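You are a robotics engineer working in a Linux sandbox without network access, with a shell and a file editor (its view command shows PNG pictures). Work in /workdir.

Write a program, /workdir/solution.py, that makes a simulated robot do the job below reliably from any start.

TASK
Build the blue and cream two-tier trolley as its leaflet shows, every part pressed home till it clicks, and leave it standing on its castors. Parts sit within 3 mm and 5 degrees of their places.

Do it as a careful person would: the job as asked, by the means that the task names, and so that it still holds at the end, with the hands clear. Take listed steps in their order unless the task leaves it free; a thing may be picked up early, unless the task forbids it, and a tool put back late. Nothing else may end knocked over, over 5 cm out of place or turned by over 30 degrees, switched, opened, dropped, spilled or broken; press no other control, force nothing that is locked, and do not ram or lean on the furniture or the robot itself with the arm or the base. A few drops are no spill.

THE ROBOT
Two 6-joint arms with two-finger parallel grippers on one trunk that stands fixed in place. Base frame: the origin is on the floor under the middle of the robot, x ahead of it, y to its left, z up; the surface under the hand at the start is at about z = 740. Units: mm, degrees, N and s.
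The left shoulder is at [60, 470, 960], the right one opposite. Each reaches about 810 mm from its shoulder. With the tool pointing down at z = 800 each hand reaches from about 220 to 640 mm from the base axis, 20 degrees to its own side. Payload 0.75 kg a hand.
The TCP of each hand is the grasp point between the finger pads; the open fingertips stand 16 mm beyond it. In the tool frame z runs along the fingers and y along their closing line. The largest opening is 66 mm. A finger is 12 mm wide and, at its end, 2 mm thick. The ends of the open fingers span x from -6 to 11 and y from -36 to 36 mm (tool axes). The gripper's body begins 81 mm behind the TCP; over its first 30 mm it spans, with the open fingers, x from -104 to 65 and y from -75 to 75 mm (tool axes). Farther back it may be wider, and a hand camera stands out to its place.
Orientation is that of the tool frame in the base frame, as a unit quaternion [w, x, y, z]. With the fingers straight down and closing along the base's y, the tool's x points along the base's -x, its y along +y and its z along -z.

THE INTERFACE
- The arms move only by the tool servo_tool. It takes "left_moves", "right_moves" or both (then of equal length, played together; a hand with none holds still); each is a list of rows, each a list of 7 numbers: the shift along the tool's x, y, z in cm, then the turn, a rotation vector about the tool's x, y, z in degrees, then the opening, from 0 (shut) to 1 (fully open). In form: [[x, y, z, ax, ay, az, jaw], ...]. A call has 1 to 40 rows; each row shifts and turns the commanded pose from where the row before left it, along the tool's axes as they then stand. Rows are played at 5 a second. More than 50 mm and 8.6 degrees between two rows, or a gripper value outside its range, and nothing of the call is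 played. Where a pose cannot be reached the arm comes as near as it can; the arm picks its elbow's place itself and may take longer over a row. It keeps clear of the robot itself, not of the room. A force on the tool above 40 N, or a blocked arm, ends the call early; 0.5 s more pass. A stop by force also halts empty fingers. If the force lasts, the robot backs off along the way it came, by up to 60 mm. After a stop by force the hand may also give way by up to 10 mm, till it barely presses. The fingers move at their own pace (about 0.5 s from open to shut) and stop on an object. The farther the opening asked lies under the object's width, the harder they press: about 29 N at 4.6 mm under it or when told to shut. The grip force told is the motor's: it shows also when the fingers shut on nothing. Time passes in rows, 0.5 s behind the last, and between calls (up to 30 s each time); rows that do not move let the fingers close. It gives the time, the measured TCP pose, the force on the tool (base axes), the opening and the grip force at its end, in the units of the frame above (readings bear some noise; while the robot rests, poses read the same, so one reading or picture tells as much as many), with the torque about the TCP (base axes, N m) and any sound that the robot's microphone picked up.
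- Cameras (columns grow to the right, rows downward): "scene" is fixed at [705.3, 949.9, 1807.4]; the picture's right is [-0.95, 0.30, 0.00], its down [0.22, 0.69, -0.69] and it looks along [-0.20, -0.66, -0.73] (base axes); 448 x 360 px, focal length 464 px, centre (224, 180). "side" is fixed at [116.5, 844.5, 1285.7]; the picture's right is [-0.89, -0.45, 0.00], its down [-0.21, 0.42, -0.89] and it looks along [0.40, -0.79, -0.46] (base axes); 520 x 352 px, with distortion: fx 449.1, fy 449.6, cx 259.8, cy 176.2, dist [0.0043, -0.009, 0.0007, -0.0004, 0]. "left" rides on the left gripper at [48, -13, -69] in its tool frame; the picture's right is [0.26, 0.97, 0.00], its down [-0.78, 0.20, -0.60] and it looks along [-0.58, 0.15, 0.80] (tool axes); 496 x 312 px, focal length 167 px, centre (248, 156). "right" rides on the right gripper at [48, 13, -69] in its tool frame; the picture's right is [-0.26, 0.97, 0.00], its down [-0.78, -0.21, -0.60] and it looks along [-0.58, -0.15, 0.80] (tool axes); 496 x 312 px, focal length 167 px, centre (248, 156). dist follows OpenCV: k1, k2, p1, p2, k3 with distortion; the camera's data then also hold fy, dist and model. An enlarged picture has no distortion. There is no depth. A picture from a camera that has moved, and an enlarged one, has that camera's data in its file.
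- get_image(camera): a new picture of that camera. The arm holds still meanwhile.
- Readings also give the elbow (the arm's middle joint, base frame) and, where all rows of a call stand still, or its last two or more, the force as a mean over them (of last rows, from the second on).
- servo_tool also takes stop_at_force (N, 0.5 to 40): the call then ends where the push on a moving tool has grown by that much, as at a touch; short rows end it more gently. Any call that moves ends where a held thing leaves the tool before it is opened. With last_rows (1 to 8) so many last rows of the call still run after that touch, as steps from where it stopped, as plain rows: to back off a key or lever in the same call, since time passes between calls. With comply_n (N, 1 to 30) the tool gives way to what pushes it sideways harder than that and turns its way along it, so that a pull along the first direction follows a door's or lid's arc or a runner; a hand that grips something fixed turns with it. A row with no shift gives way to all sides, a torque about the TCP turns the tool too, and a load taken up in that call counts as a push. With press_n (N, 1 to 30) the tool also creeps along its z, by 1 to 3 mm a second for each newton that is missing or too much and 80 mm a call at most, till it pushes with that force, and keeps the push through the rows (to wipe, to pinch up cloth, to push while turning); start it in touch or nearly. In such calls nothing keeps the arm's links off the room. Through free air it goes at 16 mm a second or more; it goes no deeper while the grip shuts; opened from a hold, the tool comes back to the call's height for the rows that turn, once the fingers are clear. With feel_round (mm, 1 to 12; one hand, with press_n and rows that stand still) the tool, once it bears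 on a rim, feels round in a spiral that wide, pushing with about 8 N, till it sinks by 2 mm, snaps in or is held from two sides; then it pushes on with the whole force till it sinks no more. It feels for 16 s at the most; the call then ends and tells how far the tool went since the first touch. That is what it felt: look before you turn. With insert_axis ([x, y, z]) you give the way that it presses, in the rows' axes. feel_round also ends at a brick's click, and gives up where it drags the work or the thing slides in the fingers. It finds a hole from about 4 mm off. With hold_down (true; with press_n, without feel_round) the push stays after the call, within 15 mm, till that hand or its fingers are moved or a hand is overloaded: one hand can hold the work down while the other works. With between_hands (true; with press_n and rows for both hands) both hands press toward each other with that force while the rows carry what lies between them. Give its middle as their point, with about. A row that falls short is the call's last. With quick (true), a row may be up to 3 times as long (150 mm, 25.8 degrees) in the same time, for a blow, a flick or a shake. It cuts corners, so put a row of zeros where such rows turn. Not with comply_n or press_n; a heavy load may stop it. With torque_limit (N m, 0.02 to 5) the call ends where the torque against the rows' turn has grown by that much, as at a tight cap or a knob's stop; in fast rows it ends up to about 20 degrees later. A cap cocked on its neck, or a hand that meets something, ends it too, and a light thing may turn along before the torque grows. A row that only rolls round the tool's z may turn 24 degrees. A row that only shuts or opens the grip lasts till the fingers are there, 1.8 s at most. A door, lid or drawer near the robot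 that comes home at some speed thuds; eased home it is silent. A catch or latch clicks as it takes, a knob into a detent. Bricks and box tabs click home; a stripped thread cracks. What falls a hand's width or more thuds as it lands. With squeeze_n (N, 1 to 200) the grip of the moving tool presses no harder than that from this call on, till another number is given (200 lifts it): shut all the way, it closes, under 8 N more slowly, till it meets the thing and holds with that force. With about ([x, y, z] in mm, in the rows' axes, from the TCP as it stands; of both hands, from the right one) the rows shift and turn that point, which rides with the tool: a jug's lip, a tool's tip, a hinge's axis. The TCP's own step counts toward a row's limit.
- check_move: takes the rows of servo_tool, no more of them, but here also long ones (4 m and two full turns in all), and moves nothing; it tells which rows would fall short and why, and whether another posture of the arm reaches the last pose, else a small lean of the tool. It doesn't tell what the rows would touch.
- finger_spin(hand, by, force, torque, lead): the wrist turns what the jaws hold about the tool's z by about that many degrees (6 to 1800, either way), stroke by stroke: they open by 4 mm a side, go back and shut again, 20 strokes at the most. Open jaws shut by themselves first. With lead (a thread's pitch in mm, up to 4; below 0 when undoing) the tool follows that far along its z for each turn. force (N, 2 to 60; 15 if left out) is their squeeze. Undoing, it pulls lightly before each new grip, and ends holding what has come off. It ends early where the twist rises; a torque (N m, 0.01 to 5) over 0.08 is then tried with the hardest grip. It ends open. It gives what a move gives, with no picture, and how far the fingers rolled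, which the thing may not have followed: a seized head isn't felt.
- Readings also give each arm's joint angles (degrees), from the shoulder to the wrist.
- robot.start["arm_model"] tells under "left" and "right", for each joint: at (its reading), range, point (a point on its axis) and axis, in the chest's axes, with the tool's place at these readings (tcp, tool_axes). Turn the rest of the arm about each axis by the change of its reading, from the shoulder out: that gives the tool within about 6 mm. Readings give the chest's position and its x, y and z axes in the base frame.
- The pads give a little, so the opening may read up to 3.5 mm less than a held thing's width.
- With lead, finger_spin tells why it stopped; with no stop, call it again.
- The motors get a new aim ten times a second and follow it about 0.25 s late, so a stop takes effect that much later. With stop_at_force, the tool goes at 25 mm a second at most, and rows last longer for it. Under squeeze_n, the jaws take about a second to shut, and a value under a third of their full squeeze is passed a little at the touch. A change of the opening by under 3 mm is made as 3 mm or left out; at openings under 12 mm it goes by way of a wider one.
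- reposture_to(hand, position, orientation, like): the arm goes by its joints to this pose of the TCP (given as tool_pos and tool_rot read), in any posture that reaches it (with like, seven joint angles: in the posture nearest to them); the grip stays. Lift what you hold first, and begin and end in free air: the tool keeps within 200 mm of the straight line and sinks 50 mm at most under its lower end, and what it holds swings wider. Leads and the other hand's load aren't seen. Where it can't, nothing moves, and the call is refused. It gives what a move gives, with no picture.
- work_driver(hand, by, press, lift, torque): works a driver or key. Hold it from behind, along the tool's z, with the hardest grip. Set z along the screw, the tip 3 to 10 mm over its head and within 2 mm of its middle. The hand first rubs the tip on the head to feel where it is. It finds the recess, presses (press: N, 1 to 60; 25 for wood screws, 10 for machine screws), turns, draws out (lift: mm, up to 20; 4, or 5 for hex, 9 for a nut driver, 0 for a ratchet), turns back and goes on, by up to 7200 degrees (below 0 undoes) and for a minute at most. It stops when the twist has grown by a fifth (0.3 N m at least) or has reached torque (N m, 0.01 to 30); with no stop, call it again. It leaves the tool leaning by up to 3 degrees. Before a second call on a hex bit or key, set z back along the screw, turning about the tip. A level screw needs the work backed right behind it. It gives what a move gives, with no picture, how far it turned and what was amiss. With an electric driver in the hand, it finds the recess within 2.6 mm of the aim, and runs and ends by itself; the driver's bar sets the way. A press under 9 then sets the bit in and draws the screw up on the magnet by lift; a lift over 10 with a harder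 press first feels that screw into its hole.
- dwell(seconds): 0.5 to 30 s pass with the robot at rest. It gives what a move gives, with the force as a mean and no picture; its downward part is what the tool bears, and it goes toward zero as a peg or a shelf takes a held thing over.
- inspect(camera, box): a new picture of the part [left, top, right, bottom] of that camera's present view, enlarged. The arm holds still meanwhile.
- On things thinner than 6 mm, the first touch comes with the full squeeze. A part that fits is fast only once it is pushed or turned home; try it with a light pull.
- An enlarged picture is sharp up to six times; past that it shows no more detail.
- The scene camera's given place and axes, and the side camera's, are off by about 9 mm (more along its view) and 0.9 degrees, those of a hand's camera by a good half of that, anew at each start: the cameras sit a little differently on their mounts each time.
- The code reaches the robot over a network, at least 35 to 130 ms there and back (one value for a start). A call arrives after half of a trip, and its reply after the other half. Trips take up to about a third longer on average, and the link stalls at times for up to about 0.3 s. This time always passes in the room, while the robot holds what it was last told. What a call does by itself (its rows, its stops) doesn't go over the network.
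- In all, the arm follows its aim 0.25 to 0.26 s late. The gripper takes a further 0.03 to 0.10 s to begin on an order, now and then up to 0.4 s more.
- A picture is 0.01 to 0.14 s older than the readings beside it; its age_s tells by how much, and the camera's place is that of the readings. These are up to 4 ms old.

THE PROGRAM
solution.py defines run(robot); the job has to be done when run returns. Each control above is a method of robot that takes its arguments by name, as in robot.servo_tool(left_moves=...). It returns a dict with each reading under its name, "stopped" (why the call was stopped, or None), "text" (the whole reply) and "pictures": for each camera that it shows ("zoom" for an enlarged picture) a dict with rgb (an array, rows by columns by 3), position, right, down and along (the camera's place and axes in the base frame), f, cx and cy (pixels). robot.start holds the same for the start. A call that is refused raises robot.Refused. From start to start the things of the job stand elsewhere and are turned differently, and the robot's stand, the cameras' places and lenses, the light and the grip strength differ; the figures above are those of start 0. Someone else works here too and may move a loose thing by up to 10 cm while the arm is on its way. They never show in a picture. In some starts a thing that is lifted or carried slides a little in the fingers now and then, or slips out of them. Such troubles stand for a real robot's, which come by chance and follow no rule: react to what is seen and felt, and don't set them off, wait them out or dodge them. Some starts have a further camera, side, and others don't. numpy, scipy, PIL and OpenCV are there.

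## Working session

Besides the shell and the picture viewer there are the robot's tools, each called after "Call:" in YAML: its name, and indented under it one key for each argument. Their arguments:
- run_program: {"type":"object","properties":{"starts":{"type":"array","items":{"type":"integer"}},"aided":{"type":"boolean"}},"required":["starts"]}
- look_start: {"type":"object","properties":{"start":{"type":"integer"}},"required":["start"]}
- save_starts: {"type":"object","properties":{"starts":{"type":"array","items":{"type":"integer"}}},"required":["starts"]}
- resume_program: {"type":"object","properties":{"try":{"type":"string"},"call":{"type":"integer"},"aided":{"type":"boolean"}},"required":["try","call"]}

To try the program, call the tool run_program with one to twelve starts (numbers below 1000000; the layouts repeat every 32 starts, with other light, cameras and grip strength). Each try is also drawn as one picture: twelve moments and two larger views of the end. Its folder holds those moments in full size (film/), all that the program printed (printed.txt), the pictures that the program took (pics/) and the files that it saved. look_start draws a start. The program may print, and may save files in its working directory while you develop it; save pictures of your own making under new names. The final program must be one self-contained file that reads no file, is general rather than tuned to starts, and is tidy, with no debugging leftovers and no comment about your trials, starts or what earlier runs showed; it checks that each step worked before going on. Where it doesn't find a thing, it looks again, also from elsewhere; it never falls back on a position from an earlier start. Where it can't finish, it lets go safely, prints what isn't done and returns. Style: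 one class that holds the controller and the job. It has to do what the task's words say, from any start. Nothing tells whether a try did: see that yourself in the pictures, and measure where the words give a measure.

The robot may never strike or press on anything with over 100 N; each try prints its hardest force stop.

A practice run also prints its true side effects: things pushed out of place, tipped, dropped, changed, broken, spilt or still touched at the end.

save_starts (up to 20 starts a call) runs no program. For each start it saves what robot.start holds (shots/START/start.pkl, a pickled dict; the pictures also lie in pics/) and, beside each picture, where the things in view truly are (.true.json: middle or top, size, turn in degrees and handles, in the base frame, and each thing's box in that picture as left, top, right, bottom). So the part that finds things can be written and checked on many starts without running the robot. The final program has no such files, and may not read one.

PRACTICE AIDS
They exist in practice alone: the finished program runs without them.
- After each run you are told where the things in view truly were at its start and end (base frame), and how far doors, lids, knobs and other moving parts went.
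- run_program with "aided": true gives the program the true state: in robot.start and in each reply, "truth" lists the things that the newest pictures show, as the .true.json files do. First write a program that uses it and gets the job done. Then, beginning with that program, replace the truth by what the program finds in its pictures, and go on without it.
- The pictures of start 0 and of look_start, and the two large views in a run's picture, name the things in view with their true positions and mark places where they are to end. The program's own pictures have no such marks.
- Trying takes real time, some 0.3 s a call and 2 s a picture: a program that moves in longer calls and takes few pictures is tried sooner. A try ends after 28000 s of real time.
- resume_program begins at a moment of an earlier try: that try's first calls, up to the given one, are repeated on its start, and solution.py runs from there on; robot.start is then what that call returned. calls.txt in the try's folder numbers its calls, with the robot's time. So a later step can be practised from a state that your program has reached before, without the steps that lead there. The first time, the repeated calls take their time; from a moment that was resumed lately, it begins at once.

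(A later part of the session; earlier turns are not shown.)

```bash
cd /workdir && sed -n 1,470p src/70_handle.py
```

```text
    # ------------------------------------------------------------ taking and leaving

    def holds(self, hand):
        """Whether the fingers stand as far apart as their hold should keep them."""
        hold = self.arms[hand].hold
        return hold is not None and HOLDS[hold][1] < self.width(hand) < HOLDS[hold][2]

    def laden(self, hand):
        """Whether the shut fingers have anything at all between them."""
        return self.arms[hand].hold is not None and self.width(hand) > HOLDS["wall"][1]

    def carry(self, hand, posture):
        self.expect(self.travel(hand, posture) and self.laden(hand), f"the {hand} hand lost its load or met something")

    def set_out(self, way, hold):
        """Opens the fingers for a hold and goes to the beginning of a planned way."""
        self.expect(way, f"a {hold} can't be reached")
        self.grip(way.hand, HOLDS[hold][0])
        self.expect(self.travel(way.hand, way.q[0]), "the arm met something")

    def close_in(self, goals, hold):
        """Takes one or both hands to their goals and shuts them."""
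        for hand, T in goals.items():
            self.expect(self.settle(hand, T, PAD, 0.6), "the fingers met something")
        self.grip(list(goals), 0, GENTLE.get(hold, 200))
        for hand in goals:
            self.arms[hand].hold = hold
        self.note("took", hold, [self.width(hand) for hand in goals])
        self.expect(all(map(self.holds, goals)), f"the fingers missed the {hold}")

    def let_go(self, hands, back=45):
        """Opens the fingers of a hand, or of both, a little and draws them back."""
        hands = [hands] if hands in HANDS else hands
        if self.arms[hands[0]].hold:
            self.grip(hands, min(max(HOLDS[self.arms[hands[0]].hold][0], self.width(hands[0]) + 12), OPENING))
        for arm in map(self.arms.get, hands):
            arm.hold, arm.inside, arm.escape, arm.load = None, None, None, NO_LOAD
        self.glide({hand: self.pose(hand) @ shift(-Z * back) for hand in hands})

    def plan_grasp(self, hand, name, hold, then=None, margin=0):
        """The best way to take a part; then may list ways, in poses of the part, of which one is to follow."""
        tray = self.bearer(self.parts[name].point)
        poses, cost, inside = grasps(hold, self.parts[name].T, self.ground(tray))
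        cost = cost + sum(100 for point, failed in self.misses if failed == hold and norm(point - self.parts[name].point) < 6)
        inside = np.broadcast_to(inside, poses.shape)
        if then is not None:
            cost = cost + self.effort(hand, then @ inv(inside)[:, None, None]).min(1)
            cost += np.maximum(30 + 50 * inside[:, 2, 2], 0)
        if then is not None and hold == "cap":  # level fingers would land on the rim before the cap is home
            cost += np.interp(inside[:, 2, 2], [-0.4, -0.16], [0, 30], right=np.inf)
        way = self.plan(hand, approach(poses), cost, margin, opening=HOLDS[hold][0], ignore=[name, tray, "arm"],
                        more=tray and self.trays[tray][2, 2] > 0 and tray_walls(self.trays[tray]))
        if way:
            way.hold, way.inside = hold, inside[way.index]
        return way

    def best_grasp(self, name, holds, taker, **then):
        """The best way for either hand, rather the taker, to take a part by one of the holds; or None.

        If there is no free way, the fingers may brush the part's neighbours; more so once it has been found out of reach.
        """
        for margin in (0, -3) + (-7,) * bool(self.retries or self.awkwardness(name)):
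            ways = [way for hand in HANDS for hold in holds if (way := self.plan_grasp(hand, name, hold, then.get(hand), margin))]
            self.note("grasps", self.parts[name].point, taker, [(way.hand, way.hold, int(way.cost)) for way in ways])
            if ways:
                for way in ways:
                    to_pass = way.hand != taker and bool(self.relays)
                    way.cost += 150 * (way.hand != taker) + (-30 if to_pass else 30) * (way.hold == "stem")
                return min(ways, key=lambda way: way.cost)
        return None

    def keep_grip(self, hand, goal, inside):
        """Notes how a part lies in the fingers, which were meant to be at the goal and have centred it."""
        miss = inv(self.pose(hand)) @ goal
        self.arms[hand].inside = frame(about(1, rotvec(miss[:3, :3])[1]), miss[:3, 3] * [1, 0, 1]) @ inside

    def keep_load(self, hand):
        """Makes what a hand holds count in its need for room."""
        arm = self.arms[hand]
        self.expect(self.holds(hand), f"the load slipped out of the {hand} hand")
        spheres = np.array(LOADS.get(arm.hold, LOADS.get(KINDS.get(arm.hold))))
        arm.load = np.c_[place(arm.inside, spheres[:, :3]), spheres[:, 3]]

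    def take(self, name, way):
        """Picks up a part by a planned way, if a last look shows it where it was."""
        hand, part = way.hand, self.parts[name]
        self.park(OTHER[hand])
        self.set_out(way, way.hold)
        view = self.read(self.picture(hand, part.point, 90), part.kind, part.point)
        view.evidence[view.covered], view.covered = 0.35, view.covered & False  # what is hidden is taken on trust
        self.note("last look", part.kind, agreement([view], part.T, part.kind), support([view], part.T, part.kind), way.cost, way.q[-1])
        self.expect(agreement([view], part.T, part.kind) > 0.3, f"the {part.kind} has moved")
        self.misses.append((part.point, way.hold))
        self.close_in({hand: way.poses[-1]}, way.hold)
        self.keep_grip(hand, way.poses[-1], way.inside)
        self.forget(name)
        self.lift(hand)
        self.misses.pop()

    def lift(self, hand):
        """Raises a part from the table: straight up or, where something overhangs it, back along the tool."""
        def tightness(T):
            return np.clip(4 - self.room(hand, self.inverse(hand, between(tool, T, 6)), ignore=["table", "arm"]), 0, 30).sum()

        tool = self.pose(hand)
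        self.keep_load(hand)
        ends = [shift(Z * up) @ tool @ shift(-Z * back) for up, back in ((55, 0), (25, 40), (3, 60))]
        self.note("lift", [int(tightness(T)) for T in ends])
        self.glide({hand: min(ends, key=tightness)})
        self.keep_load(hand)

    def watch(self, hand):
        """Has the other hand measure how a part has come to lie in the fingers. False if it isn't to be made out."""
        arm, tool = self.arms[hand], self.pose(hand)
        T, kind = tool @ arm.inside, KINDS[arm.hold]
        side = tool[:3, 1] * np.sign(tool[:3, 1] @ (self.arms[OTHER[hand]].shoulder - T[:3, 3]))
        direction = unit((side + (0.4 if kind == "tube" else 1.5) * tool[:3, 2]) * [1, 1, 0]) + 0.6 * Z
        views = self.look_round(kind == "tube", OTHER[hand], tool[:3, 3], 220, direction=direction, ignore=self.trays)
        for view in views:
            view.covered = self.covered(view)
            slide, moved = slipped(view, T, tool @ shift(PAD / 2))
            self.note("slide", slide, rotvec((inv(tool) @ moved @ inv(arm.inside))[:3, :3]))
            T = moved if abs(slide) > 15 or norm(moved[:3, 2] - T[:3, 2]) > 0.12 else T
        views += self.look_round(2, OTHER[hand], place(T, Z * 8), 180, 80, direction=direction, ignore=self.trays)
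        self.park(OTHER[hand])
        if views:
            for view in views:
                view.covered = self.covered(view)
            if kind == "tube":
                T, score = track_tube(views, T, tool @ shift(PAD / 2))
            else:
                T, score = track(views, T, kind, frame(T[:3, :3].T @ tool[:3, :3]))
            self.note("watch", kind, len(views), score, (inv(tool) @ T)[:3, 3] - arm.inside[:3, 3], rotvec((inv(tool) @ T @ inv(arm.inside))[:3, :3]))
            for view in views: view.tube, view.was, view.kind = T, tool @ arm.inside, kind  # note
            if score < 0.28:
                return False
            arm.inside = inv(tool) @ T
            self.keep_load(hand)
        return True

    def receive(self, hand, hold, grips, extra):
        """Shuts a hand on the part that the other holds out. True if it has the part as planned."""
        def part():
            return self.pose(OTHER[hand]) @ self.arms[OTHER[hand]].inside

        self.grip(hand, HOLDS[hold][0])
        way = self.plan(hand, approach(part() @ grips, (90, 0)), extra, ignore=["arm"])
        self.expect(way and self.travel(hand, way.q[0]), "the hands can't meet")
        grip = grips[way.index]
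        self.settle(hand, part() @ grip @ shift(-Z * 30), PAD, 1.5)
        self.settle(hand, part() @ grip, PAD, 0.6)
        self.note("taker", way.cost, way.q[-1], place(inv(self.pose(hand)) @ part() @ grip, PAD) - PAD)
        if norm(place(self.pose(hand), PAD) - place(part() @ grip, PAD)) > 3:
            return False
        self.grip(hand, 0)
        self.arms[hand].hold = hold
        self.note("handed", self.width(hand), place(inv(self.pose(hand)) @ part() @ grip, PAD) - PAD, rotvec((inv(self.pose(hand)) @ part() @ grip)[:3, :3]))
        if not self.holds(hand) or self.width(hand) < self.width(OTHER[hand]) - 1:  # it has caught only a tube's flank
            return False
        self.keep_grip(hand, part() @ grip, inv(grip))
        return True

    def hand_over(self, giver, hold, grips, extra, turns):
        """Passes a part to the other hand.

        The grips are tool poses in the part's axes, each with an extra cost; turns are ways to hold the part out.
        """
        taker = OTHER[giver]
        x, y, index = grid((330, 380, 430), (-80, 0, 80), range(len(turns)))
        meetings = frame(turns[index.astype(int)], np.c_[x, y, 0 * x + TABLE + 170])
        cost = (self.effort(taker, approach(meetings[:, None] @ grips, (90, 0))) + extra).min(1) + np.abs(y) / 20
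        self.park(taker)
        way = self.plan(giver, meetings[:, None] @ inv(self.arms[giver].inside), cost, margin=15, ignore=["arm"])
        self.expect(way, "the hands can't meet")
        self.note("meet", meetings[way.index][:3, 3], meetings[way.index][:3, 2], way.cost, way.q[-1])
        self.carry(giver, way.q[0])
        for _ in range(3):
            if self.receive(taker, hold, grips, extra):
                self.let_go(giver, 80)
                return self.keep_load(taker)
            self.let_go(taker, 80)
            self.expect(self.watch(giver), "a part isn't where it was in the fingers")
        raise RuntimeError("a part could not be handed over")

    def clearance(self, points, ignore=()):
        """How far points on the table are from the nearest solid."""
        return np.min([box_distance(solid, points + Z * up) for name, solid in self.solids.items()
                       for up in (3, 20, 50) if name not in ignore], 0)

    def free_places(self, hand, taker, kind, away):
        """Frames on the table where one hand may lay a part for the taker to get, and their costs."""
        half, pitch, along = LYING[kind]
        spots = self.spots[norm(self.spots - self.arms[hand].shoulder) < 720]
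        if away:
            spots = spots[~self.crowding(spots, 75)]
        free = np.minimum(self.clearance(spots), self.inland(spots) - 20)
        worth = (np.minimum(free, 70) - norm(spots - self.pose(hand)[:3, 3]) / 30
                 - np.maximum(norm(spots - self.arms[taker].shoulder) - 540, 0) / 3
                 - np.maximum(norm(spots - self.arms[hand].shoulder) - 560, 0) / 5
                 - sum(np.maximum(50 - norm(spots - point), 0) for point in self.relays))
        spot, yaw = grid(np.argsort(-worth)[:120:3], range(0, 360, 20)).astype(int)
        places = frame(about(2, yaw), spots[spot])
        line = place(places, np.outer(np.linspace(-half, half, 7), X))
        off_table = cKDTree(self.spots).query(line)[0].max(1) > 40
        cost = np.interp(self.clearance(line).min(1), [0, 12, 30], [400, 54, 0]) + 300 * off_table - worth[spot]
        again = places[:, None] @ fingers(pitch, np.array([0, 180]), [along, 0, 6])
        q = self.inverse(taker, again.reshape(-1, 4, 4), self.home(taker))
        roomy = self.room(taker, q, 26, NO_LOAD, ["arm", "table"]) > 6
        return places, cost + np.minimum(np.where(roomy, strain(q), np.inf).reshape(-1, 2).min(1), 100)

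    def lay_down(self, hand, taker, away=False):
        """Lays a held part on a free place where the taker can get it well. Returns the hand that let it go.

        If asked, the taker's own hand lays it away from the trolley's site. A castor for which the hands
        find no common place goes from hand to hand, or is laid where it can first be taken by its stem.
        """
        arm, kind = self.arms[hand], KINDS[self.arms[hand].hold]
        places, cost = self.free_places(hand, taker, kind, away and hand == taker)
        moves, extra = lowering(arm.hold, arm.inside)
        ways = (places[:, None, None] @ moves @ inv(arm.inside)).reshape(-1, *moves.shape[1:])
        way = self.plan(hand, ways, (cost[:, None] + extra).ravel(), opening=HOLDS[arm.hold][0], load=NO_LOAD)
        if kind == "castor" and hand != taker and (not way or way.cost > 95 or arm.hold == "stem" and len(self.relays) > 1):
            if arm.hold != "stem":
                return self.lay_down(hand, hand)
            self.pass_castor(hand)
            return self.lay_down(taker, taker, away)
        self.expect(way, "there is no free place on the table")
        spot = places[way.index // len(extra)] @ shift(Z * TUBE_HEIGHTS[1]) @ turn(1, 90)
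        self.note("lay", spot[:3, 3], heading(spot[:3, 2]), way.cost, way.q[-1])
        self.carry(hand, way.q[0])
        self.settle(hand, way.poses[1], tolerance=1.5)
        self.follow({hand: np.concatenate([between(a, b, 3) for a, b in zip(way.poses[1:], way.poses[2:])])})
        self.let_go(hand)
        self.relays.append(spot[:3, 3])
        self.register(kind, spot[:3, 3], spot @ shift(-MIDDLE[kind]) if kind == "tube" else None)
        return hand

    def shifting_holds(self, part):
        if part.kind == "cap":
            return ["cap", "lump"]
        holds = ["wheel"] * int(abs(part.T[2, 1]) < 0.6 and len(self.relays) % 4 < 3) + ["stem"] * int(slope(part.T) < 40)
        return holds + ["disc"] * int(abs(part.T[2, 1]) >= 0.6) or ["wheel"]

    def shift_part(self, name, taker, away=False):
        """Moves a castor or cap as lay_down does, or else a neighbour that hems it in. None if nothing can be reached."""
        point = self.parts[name].point
        near = sorted((norm(self.parts[other].point - point), other) for other in self.measured())
        for apart, name in (pair for pair in near if pair[0] < 90):
            taker = self.nearer(point) if apart else taker
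            if way := self.best_grasp(name, self.shifting_holds(self.parts[name]), taker):
                break
        else:
            self.awkward.append(point)
            return None
        self.take(name, way)
        return self.lay_down(way.hand, taker, away)

    # ------------------------------------------------------------ pressing parts home

    def push(self, goals, point, forces):
        """Presses ever harder down on a point of one tool or both, which are to end at the goals.

        True if something clicked.
        """
        snaps, loads, aims = self.snaps, {}, {}
        for hand, T in goals.items():
            q = self.joints(hand)
            self.swing(hand, q)
            loads[hand], aims[hand] = torques(q + self.arms[hand].offsets, point, -Z), place(T, point)
        for force in forces:
            commands = {}
            for hand, T in goals.items():
                q = self.inverse(hand, frame(T[:3, :3], aims[hand]) @ shift(-point))
                commands[hand] = [command_for(q, np.clip(loads[hand] / 0.08, -1, 1), force * loads[hand])]
            if np.isnan(list(commands.values())).any() or any(self.arms[hand].command is None for hand in goals):
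                break
            self.play(commands)
            misses = np.array([place(self.pose(hand), point) - place(T, point) for hand, T in goals.items()])
            aims = {hand: aims[hand] - 0.6 * miss * [1, 1, 0] for hand, miss in zip(goals, misses)}
            self.note("push", force, [0, 0], *misses, [self.reading[hand + "_ft_force"] for hand in goals])
            if self.snaps > snaps or misses[:, 2].min() < -5 or norm(misses[:, :2]).max() > 10:
                break
        for hand in goals:
            self.swing(hand, self.joints(hand))
        return self.snaps > snaps

    def press(self, points, forces):
        """Presses ever harder down on a point of the top tray for each hand, with shut fingers."""
        goals = {}
        self.park(*HANDS)
        for hand, point in points.items():
            yaw, tilt, roll = grid(range(0, 360, 20), range(0, 61, 10), (0, 90, 180, 270))
            poses = frame(pointing(yaw, tilt, roll), point) @ shift(-PAD)
            way = self.plan(hand, shift(np.outer([60, 10], Z)) @ poses[:, None], tilt / 3 + 10 * (roll % 180 == 0), 3,
                            opening=0, ignore=self.trolley(), more=tray_walls(self.trays["cream"]))
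            self.expect(way, "a place to press can't be reached")
            self.note("press", tilt[way.index], roll[way.index], way.cost, way.q[-1])
            self.grip(hand, 0)
            self.expect(self.travel(hand, way.q[0]) and self.settle(hand, way.poses[1], PAD, 1), "the hand met something")
            goals[hand] = poses[way.index]
        self.glide(goals, 3)
        self.push({hand: shift(-2 * Z) @ T for hand, T in goals.items()}, PAD, forces)
        self.glide({hand: shift(Z * 60) @ self.pose(hand) for hand in goals})

    def recheck(self, name, hand):
        """Has a hand measure a tray again, and parks it."""
        self.expect(self.locate_tray(name, self.trays[name], hand), f"the {name} tray is not to be seen")
        self.park(hand)

    def socket(self, kind, corner):
        """The mouth of the socket for a part."""
        return place(self.trays[FITTED[kind][0]], SOCKETS[corner] + Z * TRAY[2] * (kind != "castor"))

    def hook_ways(self, hand, kind, corner, yaws):
        """Poses of a part on its way into a socket, from above it to home, for each yaw and way to lean.

        It leans along the arm, which is stiff that way and gives way sideways.
        """
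        along, up, lean, _ = np.r_[[HOOKS[kind][0] + [0, 30, 0, 0]], HOOKS[kind], [[0, -SEAT[kind], 0, 0]]].T
        mouth, ways = self.socket(kind, corner), []
        toward = unit((self.arms[hand].shoulder - mouth) * [1, 1, 0])
        for ahead in (toward,) if kind == "castor" else (toward, -toward):
            path = frame(rot(np.outer(lean, np.cross(Z, ahead))), mouth + np.outer(along, ahead) + np.outer(up, Z))
            ways.append(path @ turn(2, yaws)[:, None])
        return np.concatenate(ways)

    def plan_insertion(self, hand, kind, ways, inside, cost=0):
        return self.plan(hand, ways[:, [0, 1, 8, 11, -1]] @ inv(inside), cost, margin=0 if kind == "tube" else -2,
                         opening=HOLDS["hood" if kind == "castor" else kind][0], load=NO_LOAD)

    def unjam(self, hand):
        """Lets a castor that is wedged deep in its socket stand free, grips it anew and pushes again."""
        for _ in range(2):
            self.note("unjam", self.width(hand))
            self.grip(hand, self.width(hand) + 10)
            self.grip(hand, 0)
            if self.push({hand: shift(-2 * Z) @ self.pose(hand)}, self.arms[hand].inside[:3, 3], (16, 24, 32)):
                return

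    def stands_in(self, hand, kind, corner):
        """Whether a held part's peg is in its socket, by a new look at the tray."""
        self.recheck(FITTED[kind][0], OTHER[hand])
        gone = place(self.pose(hand), self.arms[hand].inside[:3, 3]) - self.socket(kind, corner)
        self.note("stands in", gone)
        return norm(gone[:2]) < 7 and gone[2] < -ENTERED[kind]

    def insert(self, hand, kind, corner, yaws=YAWS):
        """Hooks the leaning part's low edge into a socket that faces up, rights the part and presses it home.

        A cap that goes in without a click is left standing there, to be pressed from above.
        """
        arm, tray = self.arms[hand], FITTED[kind][0]
        for attempt in range(3 if kind == "cap" else 6):
            self.park(OTHER[hand])
            ways = self.hook_ways(hand, kind, corner, yaws)
            cost = 22 * (np.arange(len(ways)) >= len(yaws)) + 8 * attempt * self.random.random(len(ways))
            way = self.plan_insertion(hand, kind, ways, arm.inside, cost)
            self.expect(way, f"a {kind}'s socket can't be reached")
            self.note("insert", kind, corner, way.index, way.cost, way.q[-1])
            self.carry(hand, way.q[0])
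            self.expect(self.locate_tray(tray, self.trays[tray], OTHER[hand]), f"the {tray} tray is not to be seen")
            self.expect(kind == "castor" or self.astray(self.site) < 60, "the trolley has rolled away")
            planned = arm.inside
            if not self.watch(hand):
                self.glide({hand: shift(Z * 30) @ self.pose(hand)})
                self.expect(self.watch(hand), f"the {kind} isn't where it was in the fingers")
            if norm(place(planned @ inv(arm.inside), -80 * Z) + 80 * Z) > 20:
                continue
            mouth, path = self.socket(kind, corner), self.hook_ways(hand, kind, corner, yaws)[way.index]
            poses, tip, snaps = path @ inv(arm.inside), arm.inside[:3, 3], self.snaps
            self.expect(self.settle(hand, poses[1], tip, 0.7) and self.holds(hand), f"the {kind} slipped or met something")
            self.follow({hand: poses[2:-1]}, np.outer(HOOKS[kind][1:, 3], -Z), tip)
            gone = place(self.pose(hand), tip) - mouth
            self.note("hooked", gone, self.width(hand))
            along = shift(gone * [1, 1, 0])
            if self.snaps == snaps and gone[2] < -ENTERED[kind]:
                self.push({hand: along @ poses[-1]}, tip, PUSHES[kind])
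            if self.snaps == snaps and kind == "castor" and gone[2] < -8:
                self.unjam(hand)
            if self.snaps == snaps:
                self.swing(hand, self.joints(hand))
            if self.snaps > snaps or kind == "cap" and self.stands_in(hand, kind, corner):
                self.fitted[kind].add(corner)
                self.relays.clear()
                self.set_tray(tray, along @ self.trays[tray])
                return self.let_go(hand)
            self.glide({hand: shift(Z * (mouth[2] + 35 - place(self.pose(hand), tip)[2])) @ self.pose(hand)}, 5)
        raise RuntimeError(f"a {kind} didn't click")

    # ------------------------------------------------------------ the castors

    def fetch_castor(self, hand):
        """Picks up a castor by its stem, with the wheel hanging down."""
        for _ in range(6):
            name = self.find("castor", hand)
            T = self.parts[name].T
            way = 20 < slope(T) < 42 and T[2, 0] < -0.7 and self.plan_grasp(hand, name, "stem")
            if way and way.cost < 70 + 30 * len(self.relays):
                return self.take(name, way)
            self.shift_part(name, hand)
        raise RuntimeError("no castor could be taken by its stem")

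    def pass_castor(self, giver, extra=0):
        """One hand holds a castor out by its stem, and the other takes it across the hood."""
        yaw, tilt = grid(-SIDE[giver] * np.arange(30, 151, 15), (45, 59))
        self.hand_over(giver, "hood", HOOD_GRIPS, extra + 60 * (1 + HOOD_GRIPS[:, 2, 2]), about(2, yaw) @ about(1, tilt))

    def make_way(self, hand, ways):
        """Measures, and if need be moves, the loose parts that keep the fingers from a castor's ways into its socket."""
        for _ in range(4):
            near = [name for name in self.loose("castor") + self.loose("cap")
                    if box_distance(self.solids[name], ways[0, -1, :3, 3]) < 50]
            if not near or any(self.plan_insertion(hand, "castor", ways, inv(grip)) for grip in HOOD_GRIPS[:2]):
                return
            name = max(near, key=lambda name: (self.parts[name].T is None, self.parts[name].kind == "castor"))
            known, name = self.parts[name].T is not None, self.examine(name, hand)
            if known and name:
                self.shift_part(name, hand, True)

    def fit_castor(self, corner):
        """Presses a castor into the upturned blue tray; the near ones trail toward the robot."""
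        if corner in self.fitted["castor"]:
            return
        hand = self.nearer(self.socket("castor", corner))
        trails = YAWS if SOCKETS[corner, 1] > 0 else np.array([heading(-self.trays["blue"][:3, 1])])
        ways = self.hook_ways(hand, "castor", corner, trails)
        self.make_way(hand, ways)
        self.fetch_castor(OTHER[hand])
        self.pass_castor(OTHER[hand], self.effort(hand, ways[:, [0, -1]] @ HOOD_GRIPS[:, None, None]).min(1))
        self.insert(hand, "castor", corner, trails)

    # ------------------------------------------------------------ turning the tray over

    def choose_site(self):
        """Where the trolley is to stand: within reach of both hands and clear of the other things."""
        x, y = grid(range(400, 561, 5), range(-160, 101, 5))
        sites = frame(about(2, 90), np.c_[x, y, 0 * x + TABLE + CASTOR_HEIGHT])
        outline = place(sites, flat(grid(np.linspace(-149, 149, 21), np.linspace(-88, 88, 11)).T, 5 - CASTOR_HEIGHT))
        gaps = {name: box_distance(solid, outline).min(1) for name, solid in self.solids.items()
                if name not in self.trolley() + self.loose("castor") + self.loose("cap")}
        elbow_room = np.min([gap for name, gap in gaps.items() if name not in BLOCKS], 0)
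        reach = np.max([norm(place(sites, SOCKETS[corner]) - self.arms[hand].shoulder)
                        for hand, corner in zip(HANDS, (1, 3))], 0)
        cost = (x / 4 + np.maximum(reach - 600, 0) ** 2 / 60 + 10 * np.maximum(27 - np.min(list(gaps.values()), 0), 0)
                + np.maximum(80 - elbow_room, 0) ** 2 / 60)
        self.note("site", sites[cost.argmin(), :3, 3], cost.min())
        return sites[cost.argmin()]

    def crowding(self, points, margin=65):
        """Whether points on the table lie near, under or behind the blue tray or its site."""
        return np.any([(np.abs(points[..., 1] - y) < TRAY[0] / 2 + margin) & (points[..., 0] > x - TRAY[1] / 2 - margin)
                       for x, y in (self.site[:2, 3], self.trays["blue"][:2, 3])], 0)

    def misplaced(self, share):
        """Yields the small parts that are in the trolley's way, each with the hand that should have it.

        If the caps are to be shared, two belong within easy reach of each hand.
        """
        caps = sorted(self.loose("cap"), key=lambda name: self.parts[name].point[1])
        takers = dict(zip(caps, ["right", "right", "left", "left"])) if share else {}
        for name in caps + self.loose("castor"):
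            point = self.parts[name].point
            taker = takers.get(name, self.nearer(point))
            far = taker != self.nearer(point) and norm(point - self.arms[taker].shoulder) > 640
            if far or self.crowding(point) or self.bearer(point):
                yield name, taker

    def clear_site(self, share=True):
        """Moves the misplaced parts. Returns the places of those that could not be reached."""
```

```bash
cd /workdir && sed -n 470,900p src/70_handle.py
```

```text
        """Moves the misplaced parts. Returns the places of those that could not be reached."""
        stuck = []
        for count in range(18):
            share = share and count < 12 and len(self.relays) < 3
            pending = [(name, taker) for name, taker in self.misplaced(share)
                       if all(norm(self.parts[name].point - point) > 10 for point in stuck)]
            if not pending:
                break
            name, taker = pending[0]
            name = self.examine(name, self.nearer(self.parts[name].point))
            hand = name and self.shift_part(name, taker, True)
            if hand == taker:
                self.relays.clear()
            elif name and not hand:
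                stuck.append(self.parts[name].point)
        self.relays.clear()
        return stuck

    def make_room(self):
        """Clears the site; if a part or a far socket is out of reach, it also draws the tray nearer."""
        self.take_stock()
        self.site = self.choose_site()
        stuck, tray = self.clear_site(), self.trays["blue"]
        mouths = place(tray, SOCKETS)
        if not stuck and max(norm(mouth - self.arms[self.nearer(mouth)].shoulder) for mouth in mouths) < 700:
            return
        x, y = grid(np.arange(0, min(self.site[0, 3] - 30 - tray[0, 3], -1), -5), range(-100, 101, 5))
        moves = np.c_[x, y, 0 * x]
        goals = frame(about(2, 90) @ about(0, 180), tray[:3, 3] + moves)
        outlines = place(goals, flat(grid(np.linspace(-149, 149, 31), (-88, 0, 88)).T, 26))
        gaps = [self.clearance(outlines - moves[:, None] * back, self.trolley()) for back in (0, 0.4)]
        cost = x + np.abs(goals[:, 1, 3]) / 2 + 20 * np.maximum(10 - np.min(gaps, (0, 2)), 0)
        for point in stuck:
            cost -= np.minimum([box_distance(tray_box(goal), point) for goal in goals], 90)
        self.note("slide", goals[cost.argmin(), :3, 3], cost.min())
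        self.move_by_wheels(lambda tray: np.r_[[tray], between(tray, goals[cost.argmin()], 15)])
        self.let_go(HANDS)
        self.find_trolley()
        self.site = self.choose_site()
        self.clear_site()

    def reach_for_wheel(self, hand, axles):
        """Goes over a fitted castor whose axle is to pass through some upright frames. Returns the tool's path."""
        pitch, flip = grid(range(-55, 1, 5), (0, 180))
        paths = axles @ turn(1, pitch)[:, None] @ fingers(0, flip, -10 * Z)[:, None]
        way = self.plan(hand, np.concatenate([approach(paths[:, 0], (60, 25)), paths[:, ::4], paths[:, -1:]], 1),
                        pitch ** 2 / 150, opening=HOLDS["fitted castor"][0], ignore=self.trolley() + ["arm"])
        self.set_out(way, "fitted castor")
        self.note("wheel", pitch[way.index], way.cost, way.q[-1])
        return paths[way.index]

    def straighten(self, hand):
        """Turns the near castor on that side until it trails toward the robot."""
        for _ in range(4):
            seat = self.trays["blue"] @ shift(near_socket(hand) + Z * SEAT["castor"]) @ turn(0, 180) @ turn(2, 90)
            views = self.look_round(2, hand, place(seat, AXLE), 160, 70, ignore=self.trolley())
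            for view in views:
                view.covered = self.covered(view)
                view.seat = seat  # note
            angle = swivel(views, seat) if views else 0
            self.note("swivel", hand, angle)
            if abs(angle) < 25:
                return self.park(hand)
            angles = np.linspace(angle, angle - np.clip(angle, -100, 100), 21)
            path = self.reach_for_wheel(hand, seat @ turn(2, angles) @ shift(AXLE) @ turn(2, 180))
            self.close_in({hand: path[0]}, "fitted castor")
            self.follow({hand: path[1:]})
            self.let_go(hand)
            self.recheck("blue", hand)
        raise RuntimeError("a castor would not turn")

    def move_tray(self, paths):
        self.expect(self.follow(paths) and all(map(self.holds, paths)), "the tray slipped or met something")

    def move_by_wheels(self, course):
        """Takes the upturned tray by its near castors through the poses that course lists for it."""
        self.find_trolley()
        self.park(*HANDS)
        for hand in HANDS:
            self.straighten(hand)
        poses, paths = course(self.trays["blue"]), {}
        for hand in HANDS:
            axles = place(poses, near_socket(hand) + [0, -AXLE[0], SEAT["castor"] - AXLE[2]])
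            axles[16:, 2] -= 1.5
            paths[hand] = self.reach_for_wheel(hand, frame(about(2, heading(poses[:, :3, 0]) - 90), axles))
        self.close_in({hand: path[0] for hand, path in paths.items()}, "fitted castor")
        for hand, path in paths.items():
            self.arms[hand].escape = path[::-1]
        self.move_tray({hand: path[1:] for hand, path in paths.items()})
        self.set_tray("blue", poses[-1])

    def raising(self, tray):
        """The tray's poses while its near side rises, until it stands on its far rim."""
        hinge = shift([0, TRAY[1] / 2, TRAY[2]])
        edge = place(tray, hinge[:3, 3])
        drawn = frame(about(2, 90) @ about(0, 180), [min(520, edge[0] - 35), (edge[1] + self.site[1, 3]) / 2, TABLE])
        bases = np.r_[[tray @ hinge], between(tray @ hinge, drawn, 15), [drawn] * 8]
        return bases @ turn(0, 3.0 * np.arange(len(bases))) @ inv(hinge)

    def set_tray_upright(self):
        """Pinches the standing tray's short walls, one hand after the other, and turns it onto its castors.

        Once the lower castors touch the table, the hands only sink, and the tray pivots between the fingers.
        """
        tray, pivot = self.trays["blue"], shift([0, -35, 23])
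        poses = between(tray, self.site, 28)
        to_turn = norm(rotvec(poses[:, :3, :3] @ self.site[:3, :3].T))
        lowest = np.minimum(place(poses, [0, TRAY[1] / 2, TRAY[2]])[:, 2], place(poses, [0, 88, -21.3])[:, 2] - 13.8)
        poses[:, 2, 3] += TABLE - lowest + np.interp(range(28), [0, 2, 6, 10], [4, 8, 8, -1])
        pitch, flip, lag = grid(range(15, 41, 5), (0, 180), (30, 40, 50, 60, 68))
        held = poses @ pivot @ turn(0, np.minimum(to_turn - lag[:, None], 0)) @ inv(pivot)
        for hand, arm in self.arms.items():
            self.let_go(hand, 60)
            grips = wall_grips(0 * lag + WALLS[0] * SIDE[hand], pivot[1, 3] + 11 * np.tan(np.radians(pitch)), -pitch, flip)
            way = self.plan(hand, np.concatenate([approach(tray @ grips, (60, 0)), held @ grips[:, None]], 1),
                            np.where(lag - pitch > 39, np.inf, (pitch + lag) / 3),
                            opening=HOLDS["wall"][0], ignore=self.trolley() + ["arm"])
            self.expect(way and self.travel(hand, way.q[0]), "the tray's wall can't be reached")
            self.note("pinch", pitch[way.index], flip[way.index], lag[way.index], way.cost, way.q[1], way.q[-1])
            self.grip(hand, HOLDS["wall"][0])
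            self.close_in({hand: way.poses[1]}, "wall")
            arm.escape = held[way.index] @ inv(tray) @ self.pose(hand)
        self.set_tray("blue", self.site)
        self.move_tray({hand: arm.escape for hand, arm in self.arms.items()})
        self.let_go(HANDS)

    def turn_over(self):
        if self.trays["blue"][2, 2] < 0:
            self.make_room()
            self.move_by_wheels(self.raising)
            self.set_tray_upright()
            self.find_trolley()
        self.expect(self.trays["blue"][2, 2] > 0, "the blue tray doesn't stand on its castors")

    def astray(self, site):
        """How far the trolley's corners are, at most, from where they would stand at a site."""
        return norm(place(self.trays["blue"], SOCKETS) - place(site, SOCKETS)).max()

    def roll_to(self, site):
        """Measures the trolley; if it is far from a site, pinches its near wall and rolls it there."""
        name, goal = self.top(), site @ shift(Z * STOREY * self.stacked)
        self.find_trolley()
        if self.astray(site) < 45:
            return
        self.park(*HANDS)
        tray, hand = self.trays[name], self.nearer(self.trays[name][:3, 3] + goal[:3, 3] * Y)
        grips, extra = long_wall_grips()
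        extra = extra + self.effort(hand, between(tray, goal, 4) @ grips[:, None])
        way = self.plan(hand, approach(tray @ grips, (70, 0)), extra, opening=HOLDS["wall"][0], ignore=[name])
        self.note("roll to", tray[:3, 3], goal[:3, 3], way and way.cost)
        if way:
            self.set_out(way, "wall")
            self.close_in({hand: way.poses[-1]}, "wall")
            self.glide({hand: goal @ inv(tray) @ self.pose(hand)}, 4)
            self.set_tray(name, goal)
            self.let_go(hand, 70)
            self.recheck(name, hand)

    def choose_lay_by(self):
        """A free place for the trolley that bares much of the table under and round its site, above all what is new.

        It lies a little aslant, so that no castor runs into what has come to rest against another.
        """
        def bared(site):
            return np.clip(box_distance(box(site, TRAY + [40, 40, 100]), under) / 50, 0, 1)

        moves = flat(grid(range(-80, 121, 20), range(-340, 341, 20)).T)
        moves = moves[np.abs(moves[:, 1] + self.site[1, 3]) < 350]
        under = place(self.site, flat(grid(range(-180, 181, 20), range(-120, 121, 20)).T, -CASTOR_HEIGHT))
        outline = np.r_[SOCKETS - Z * CASTOR_HEIGHT, flat(grid(range(-140, 141, 35), (-80, 80)).T, 5)]
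        tracks = place(self.site, outline) + moves[:, None, None] * np.linspace(0, 1, 21)[:, None, None]
        gaps = np.minimum(self.clearance(tracks, self.trolley() + self.loose("cap")), self.inland(tracks) - 10)
        moves = moves[(gaps >= np.minimum(gaps[:, :1] - 2, 26)).all((1, 2))]
        new = np.prod([1 - 0.95 * bared(site) for site in [self.site] + self.lay_bys], 0)
        worth = [bared(site) @ new / new.sum() for site in shift(moves) @ self.site] + np.minimum(np.abs(moves[:, 0]), 60) / 800
        return shift(moves[worth.argmax()]) @ self.site

    def uncover(self):
        """Rolls the trolley aside, and moves away the parts that lay under it or too close to it."""
        self.lay_bys.append(self.choose_lay_by())
        self.roll_to(self.lay_bys[-1])
        self.park(*HANDS)
        views = self.scan(1)
        self.find_blue_things(views)
        self.list_tubes(self.find_tubes(views))
        for name in self.loose("tube"):
            if box_distance(tray_box(self.site), self.parts[name].point) < 80 and (name := self.measure_tube(name)):
                if way := self.best_grasp(name, ["tube"], self.nearer(self.parts[name].point)):
                    self.take(name, way)
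                    self.lay_down(way.hand, way.hand, True)
        self.clear_site(share=False)

    # ------------------------------------------------------------ the tubes

    def fit_tube(self, corner):
        """Stands a tube in a socket of the blue tray, with the hand on that side."""
        if corner in self.fitted["tube"]:
            return
        self.roll_to(self.site)
        name, hand = self.find_tube(), self.nearer(self.socket("tube", corner))
        ends = self.hook_ways(hand, "tube", corner, YAWS)[:, [0, -1]]
        way = self.best_grasp(name, ["tube"], self.nearer(self.parts[name].point), **{hand: ends})
        if not way:
            raise LookupError("a tube can't be reached")
        self.take(name, way)
        if way.hand != hand:
            giver = self.arms[way.hand]
            giver.inside = giver.inside @ END_FOR_END
            giver.inside = giver.inside @ turn(2, heading(giver.inside[1, :3]) - 90)  # rolled as track_tube gives it
            side, along, pitch, flip = grid(range(-60, 61, 30), (45, 55), (10, 20, 30), (0, 180))
            grips = turn(2, heading(giver.inside[2, :3]) + side) @ tube_grips(along, pitch, flip, 10)
            extra = (self.effort(hand, ends @ grips[:, None, None]).min(1) + 30 - pitch + (55 - along) / 2
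                     + 6 * np.maximum(10 - hands_gap(way.hand, giver.inside @ grips), 0))
            yaw, tilt, spin = grid(range(0, 360, 45), (0, 45, 90, 135, 180), range(0, 360, 45))
            self.hand_over(way.hand, "tube", grips, extra, about(2, yaw) @ about(1, tilt) @ about(2, spin))
        self.insert(hand, "tube", corner)

    # ------------------------------------------------------------ the cream tray

    def tray_way(self):
        """Poses of the cream tray on its way onto the tubes; its near side leans down and is hooked on first."""
        along, up, lean, _ = np.r_[[LIGHT_HOOK[0] + [0, 25, 0, 0]], LIGHT_HOOK[:-1], TRAY_LANDING].T
        hinge = Y * SOCKETS[0, 1]
        return (self.trays["blue"] @ shift(hinge + Z * TUBE_TOP) @ turn(0, -lean)
                @ shift(np.outer(up, Z) - np.outer(along, Y) - hinge))

    def fetch_cream_tray(self):
        """Pinches the middle of a long wall and lifts the tray. Returns the hand that has it."""
        self.park(*HANDS)
        self.refind_cream_tray()
        hand = self.nearer(self.trays["cream"][:3, 3])
        grips, extra = long_wall_grips()
        extra = extra + self.effort(hand, self.tray_way()[[0, -1]] @ grips[:, None])
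        trays = self.trays["cream"] @ turn(2, np.array([0, 180]))
        way = self.plan(hand, approach(np.concatenate(trays[:, None] @ grips), (70, 0)), np.tile(extra, 2),
                        opening=HOLDS["wall"][0], ignore=["cream", "arm"])
        self.park(OTHER[hand])
        self.set_out(way, "wall")
        self.note("cream grip", way.index, way.cost, way.q[-1])
        tray = self.trays["cream"] = trays[way.index // len(grips)]
        found = find_pattern(self.picture(hand), tray @ shift(Z * FLOOR))
        self.note("last look tray", found and (len(found.points), found.lead, (inv(tray) @ found.T)[:3, 3]))
        self.expect(found and norm(found.T[:3, 3] - tray[:3, 3]) < 7, "the cream tray has moved")
        self.close_in({hand: way.poses[-1]}, "wall")
        self.arms[hand].inside = inv(self.pose(hand)) @ tray
        del self.solids["cream"]
        self.glide({hand: shift(Z * 90) @ self.pose(hand)})
        self.keep_load(hand)
        return hand

    def put_back(self, hand):
        """Sets the cream tray down where it lay."""
        poses = shift(np.outer([90, 1], Z)) @ self.trays["cream"] @ inv(self.arms[hand].inside)
        way = self.plan(hand, poses[None], load=NO_LOAD, ignore=["cream"])
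        self.expect(way, "the cream tray can't be put back")
        self.carry(hand, way.q[0])
        self.glide({hand: poses[1]}, 5)
        self.let_go(hand, 70)
        self.set_tray("cream", self.trays["cream"])

    def watch_tray(self, hand):
        """Has the other hand measure how the tray hangs in the fingers; returns its pose."""
        arm = self.arms[hand]
        T = next(self.sight_tray("cream", self.pose(hand) @ arm.inside, OTHER[hand]), None)
        self.park(OTHER[hand])
        self.expect(T is not None, "the tray isn't where it was in the fingers")
        self.note("in hand", (inv(self.pose(hand) @ arm.inside) @ T)[:3, 3], rotvec((inv(self.pose(hand) @ arm.inside) @ T)[:3, :3]))
        arm.inside = inv(self.pose(hand)) @ T
        self.keep_load(hand)
        return T

    def lands(self, hand):
        """Whether all the held tray's sockets are on the tubes; if only just, it is first lowered farther."""
        for again in (False, True):
            tray = self.watch_tray(hand)
            depths = TUBE_TOP - place(inv(self.trays["blue"]) @ tray, SOCKETS)[:, 2]
            self.note("depths", depths)
            if again or depths.min() > 4 or depths.max() < 2.5:
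                return depths.min() > 4
            self.glide({hand: level(tray, self.site[2, 3] + TUBE_TOP - 12) @ inv(self.arms[hand].inside)}, 3)

    def mount_cream_tray(self):
        """Hooks the cream tray onto the near tubes, lowers it onto the far ones and lets go."""
        if self.stacked:
            return
        self.roll_to(self.site)
        hand = self.fetch_cream_tray()
        arm, waiting = self.arms[hand], self.joints(hand)
        for aside in (0, 0, 2, -2, 3.5):
            self.recheck("blue", OTHER[hand])
            way = self.plan(hand, self.tray_way()[None, [0, 1, 8, -1]] @ inv(arm.inside), load=NO_LOAD)
            self.expect(way, "the tubes' tops can't be reached")
            self.note("mount", way.cost, way.q[-1])
            self.carry(hand, way.q[0])
            self.watch_tray(hand)
            poses, hinge = shift(-X * aside) @ self.tray_way() @ inv(arm.inside), place(arm.inside, Y * SOCKETS[0, 1])
            self.expect(self.settle(hand, poses[1], hinge, 0.6, 4), "the tray met something")
            self.follow({hand: poses[2:]})
            if self.lands(hand):
                self.stacked = True
                self.set_tray("cream", level(self.pose(hand) @ arm.inside, self.site[2, 3] + STOREY))
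                return self.let_go(hand)
            self.glide({hand: shift(Z * 30) @ self.pose(hand)}, 3)
            self.glide({hand: shift(Z * 30) @ self.pose(hand)})
            self.carry(hand, waiting)
        raise RuntimeError("the cream tray didn't go onto the tubes")

    def all_clicked(self):
        return self.snaps >= sum(map(len, self.fitted.values())) + self.stacked

    def press_cream_tray(self):
        """Presses on the tray's floor with both hands until it clicks."""
        if not self.all_clicked():
            self.find_trolley()
            points = {hand: place(self.trays["cream"], [90 * SIDE[hand], 0, FLOOR + 2]) for hand in HANDS}
            self.press(points, PUSHES["tray"])
        self.expect(self.all_clicked(), "a joint hasn't clicked")

    # ------------------------------------------------------------ the caps

    def capped(self, corner):
        """Whether a cap is to be seen in a corner of the cream tray."""
        T = shift(self.socket("cap", corner) - Z * SEAT["cap"])
        hand = self.nearer(T[:3, 3])
        self.park(OTHER[hand])
        views = self.look_round(2, hand, place(T, MIDDLE["cap"]), 180, 70, ignore=self.trolley())
        for view in views:
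            view.evidence, view.covered = blueness(view.rgb), self.covered(view)
        self.note("capped", corner, len(views), agreement(views, T, "cap"))
        return agreement(views, T, "cap") > 0

    def place_cap(self, corner):
        """Takes a cap by its head and puts it into the top of a corner."""
        self.roll_to(self.site)
        owner = self.nearer(self.socket("cap", corner))
        for _ in range(6):
            name = self.find("cap", owner)
            for hand in (owner, OTHER[owner]):
                ways = self.hook_ways(hand, "cap", corner, YAWS)
                way = self.plan_grasp(hand, name, "cap", ways[:, [0, -1]])
                if way and way.cost < 200 + 50 * len(self.relays) and self.plan_insertion(hand, "cap", ways, way.inside):
                    self.take(name, way)
                    return self.insert(hand, "cap", corner)
            self.shift_part(name, owner, True)
        raise LookupError("no cap could be taken by its head")

    def fit_cap(self, corner):
        """Puts a cap in; if a click is then still missing, presses on its head."""
        if corner not in self.fitted["cap"]:
            self.place_cap(corner)
        if not self.all_clicked():
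            self.roll_to(self.site)
            mouth = self.socket("cap", corner)
            self.press({self.nearer(mouth): mouth + Z * 15}, PUSHES["head"])

    def finish(self):
        """Presses the joints again if one hasn't clicked or was heard to come loose, and sees that the trolley stands."""
        for corner in range(4):
            self.fit_cap(corner)
        self.press_cream_tray()
        self.find_trolley()

    # ------------------------------------------------------------ the job

    def free_hands(self):
        """Puts down whatever the hands hold and parks them."""
        escapes = {}
        for hand, arm in self.arms.items():
            if arm.escape is not None and self.holds(hand):
                escapes[hand], arm.escape = arm.escape, None
            elif arm.inside is None or not self.laden(hand):
                self.let_go(hand, 60 if arm.hold or self.room(hand, self.joints(hand)[None])[0] < 15 else 0)
        if escapes:
            first = max(norm(path[:, :3, 3] - self.pose(hand)[:3, 3]).argmin() for hand, path in escapes.items())
            self.follow({hand: path[first:] for hand, path in escapes.items()})
            self.let_go(list(escapes), 60)
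        for hand, arm in self.arms.items():
            if arm.hold:
                self.glide({hand: shift(Z * 40) @ self.pose(hand)})
                self.park(OTHER[hand])
                if arm.hold == "tube":
                    self.watch(hand)
                if arm.hold == "wall":
                    self.put_back(hand)
                else:
                    self.lay_down(hand, hand)
        self.park(*HANDS)

    def recover(self):
        """After trouble: frees the hands, and looks where the trolley and the loose parts now are."""
        self.free_hands()
        if self.site is not None:
            self.take_stock()
            self.search_trays()
        if self.stacked:
            self.fitted["cap"] = set(filter(self.capped, range(4)))
            self.set_tray("cream", self.trays["cream"])

    def persist(self, step, *arguments):
        """Does a step of the job; after trouble it recovers and tries again. False if all tries fail."""
        lacking = False
        for self.retries in range(7):
            try:
                if self.retries:
                    self.recover()
                if lacking and len(self.fitted["cap"]) < 4 and self.site is not None and self.trays["blue"][2, 2] > 0:
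                    self.uncover()
                step(*arguments)
                return True
            except Exception as trouble:
                print(f"Trouble: {trouble}.")
                lacking = isinstance(trouble, LookupError)  # a part is missing or out of reach
                self.note("TROUBLE", trouble)
        return False

    def build(self):
        """Does the leaflet's steps in their order, and prints those that could not be done."""
        steps = [("finding the parts", self.survey),
                 ("castor 1", self.fit_castor, 1), ("castor 2", self.fit_castor, 3), ("making room", self.make_room),
                 ("castor 3", self.fit_castor, 0), ("castor 4", self.fit_castor, 2), ("turning over", self.turn_over),
                 *((f"tube {i + 1}", self.fit_tube, corner) for i, corner in enumerate((3, 2, 1, 0))),
                 ("the cream tray", self.mount_cream_tray), ("pressing it home", self.press_cream_tray),
                 *((f"cap {i + 1}", self.fit_cap, corner) for i, corner in enumerate((3, 1, 2, 0))),
                 ("the last check", self.finish)]
        while steps and self.persist(*steps[0][1:]):
            self.mark(steps[0][0])
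            steps.pop(0)
        self.persist(self.free_hands)
        print(f"Not done: {', '.join(step[0] for step in steps)}." if steps else "The trolley is built.")
```

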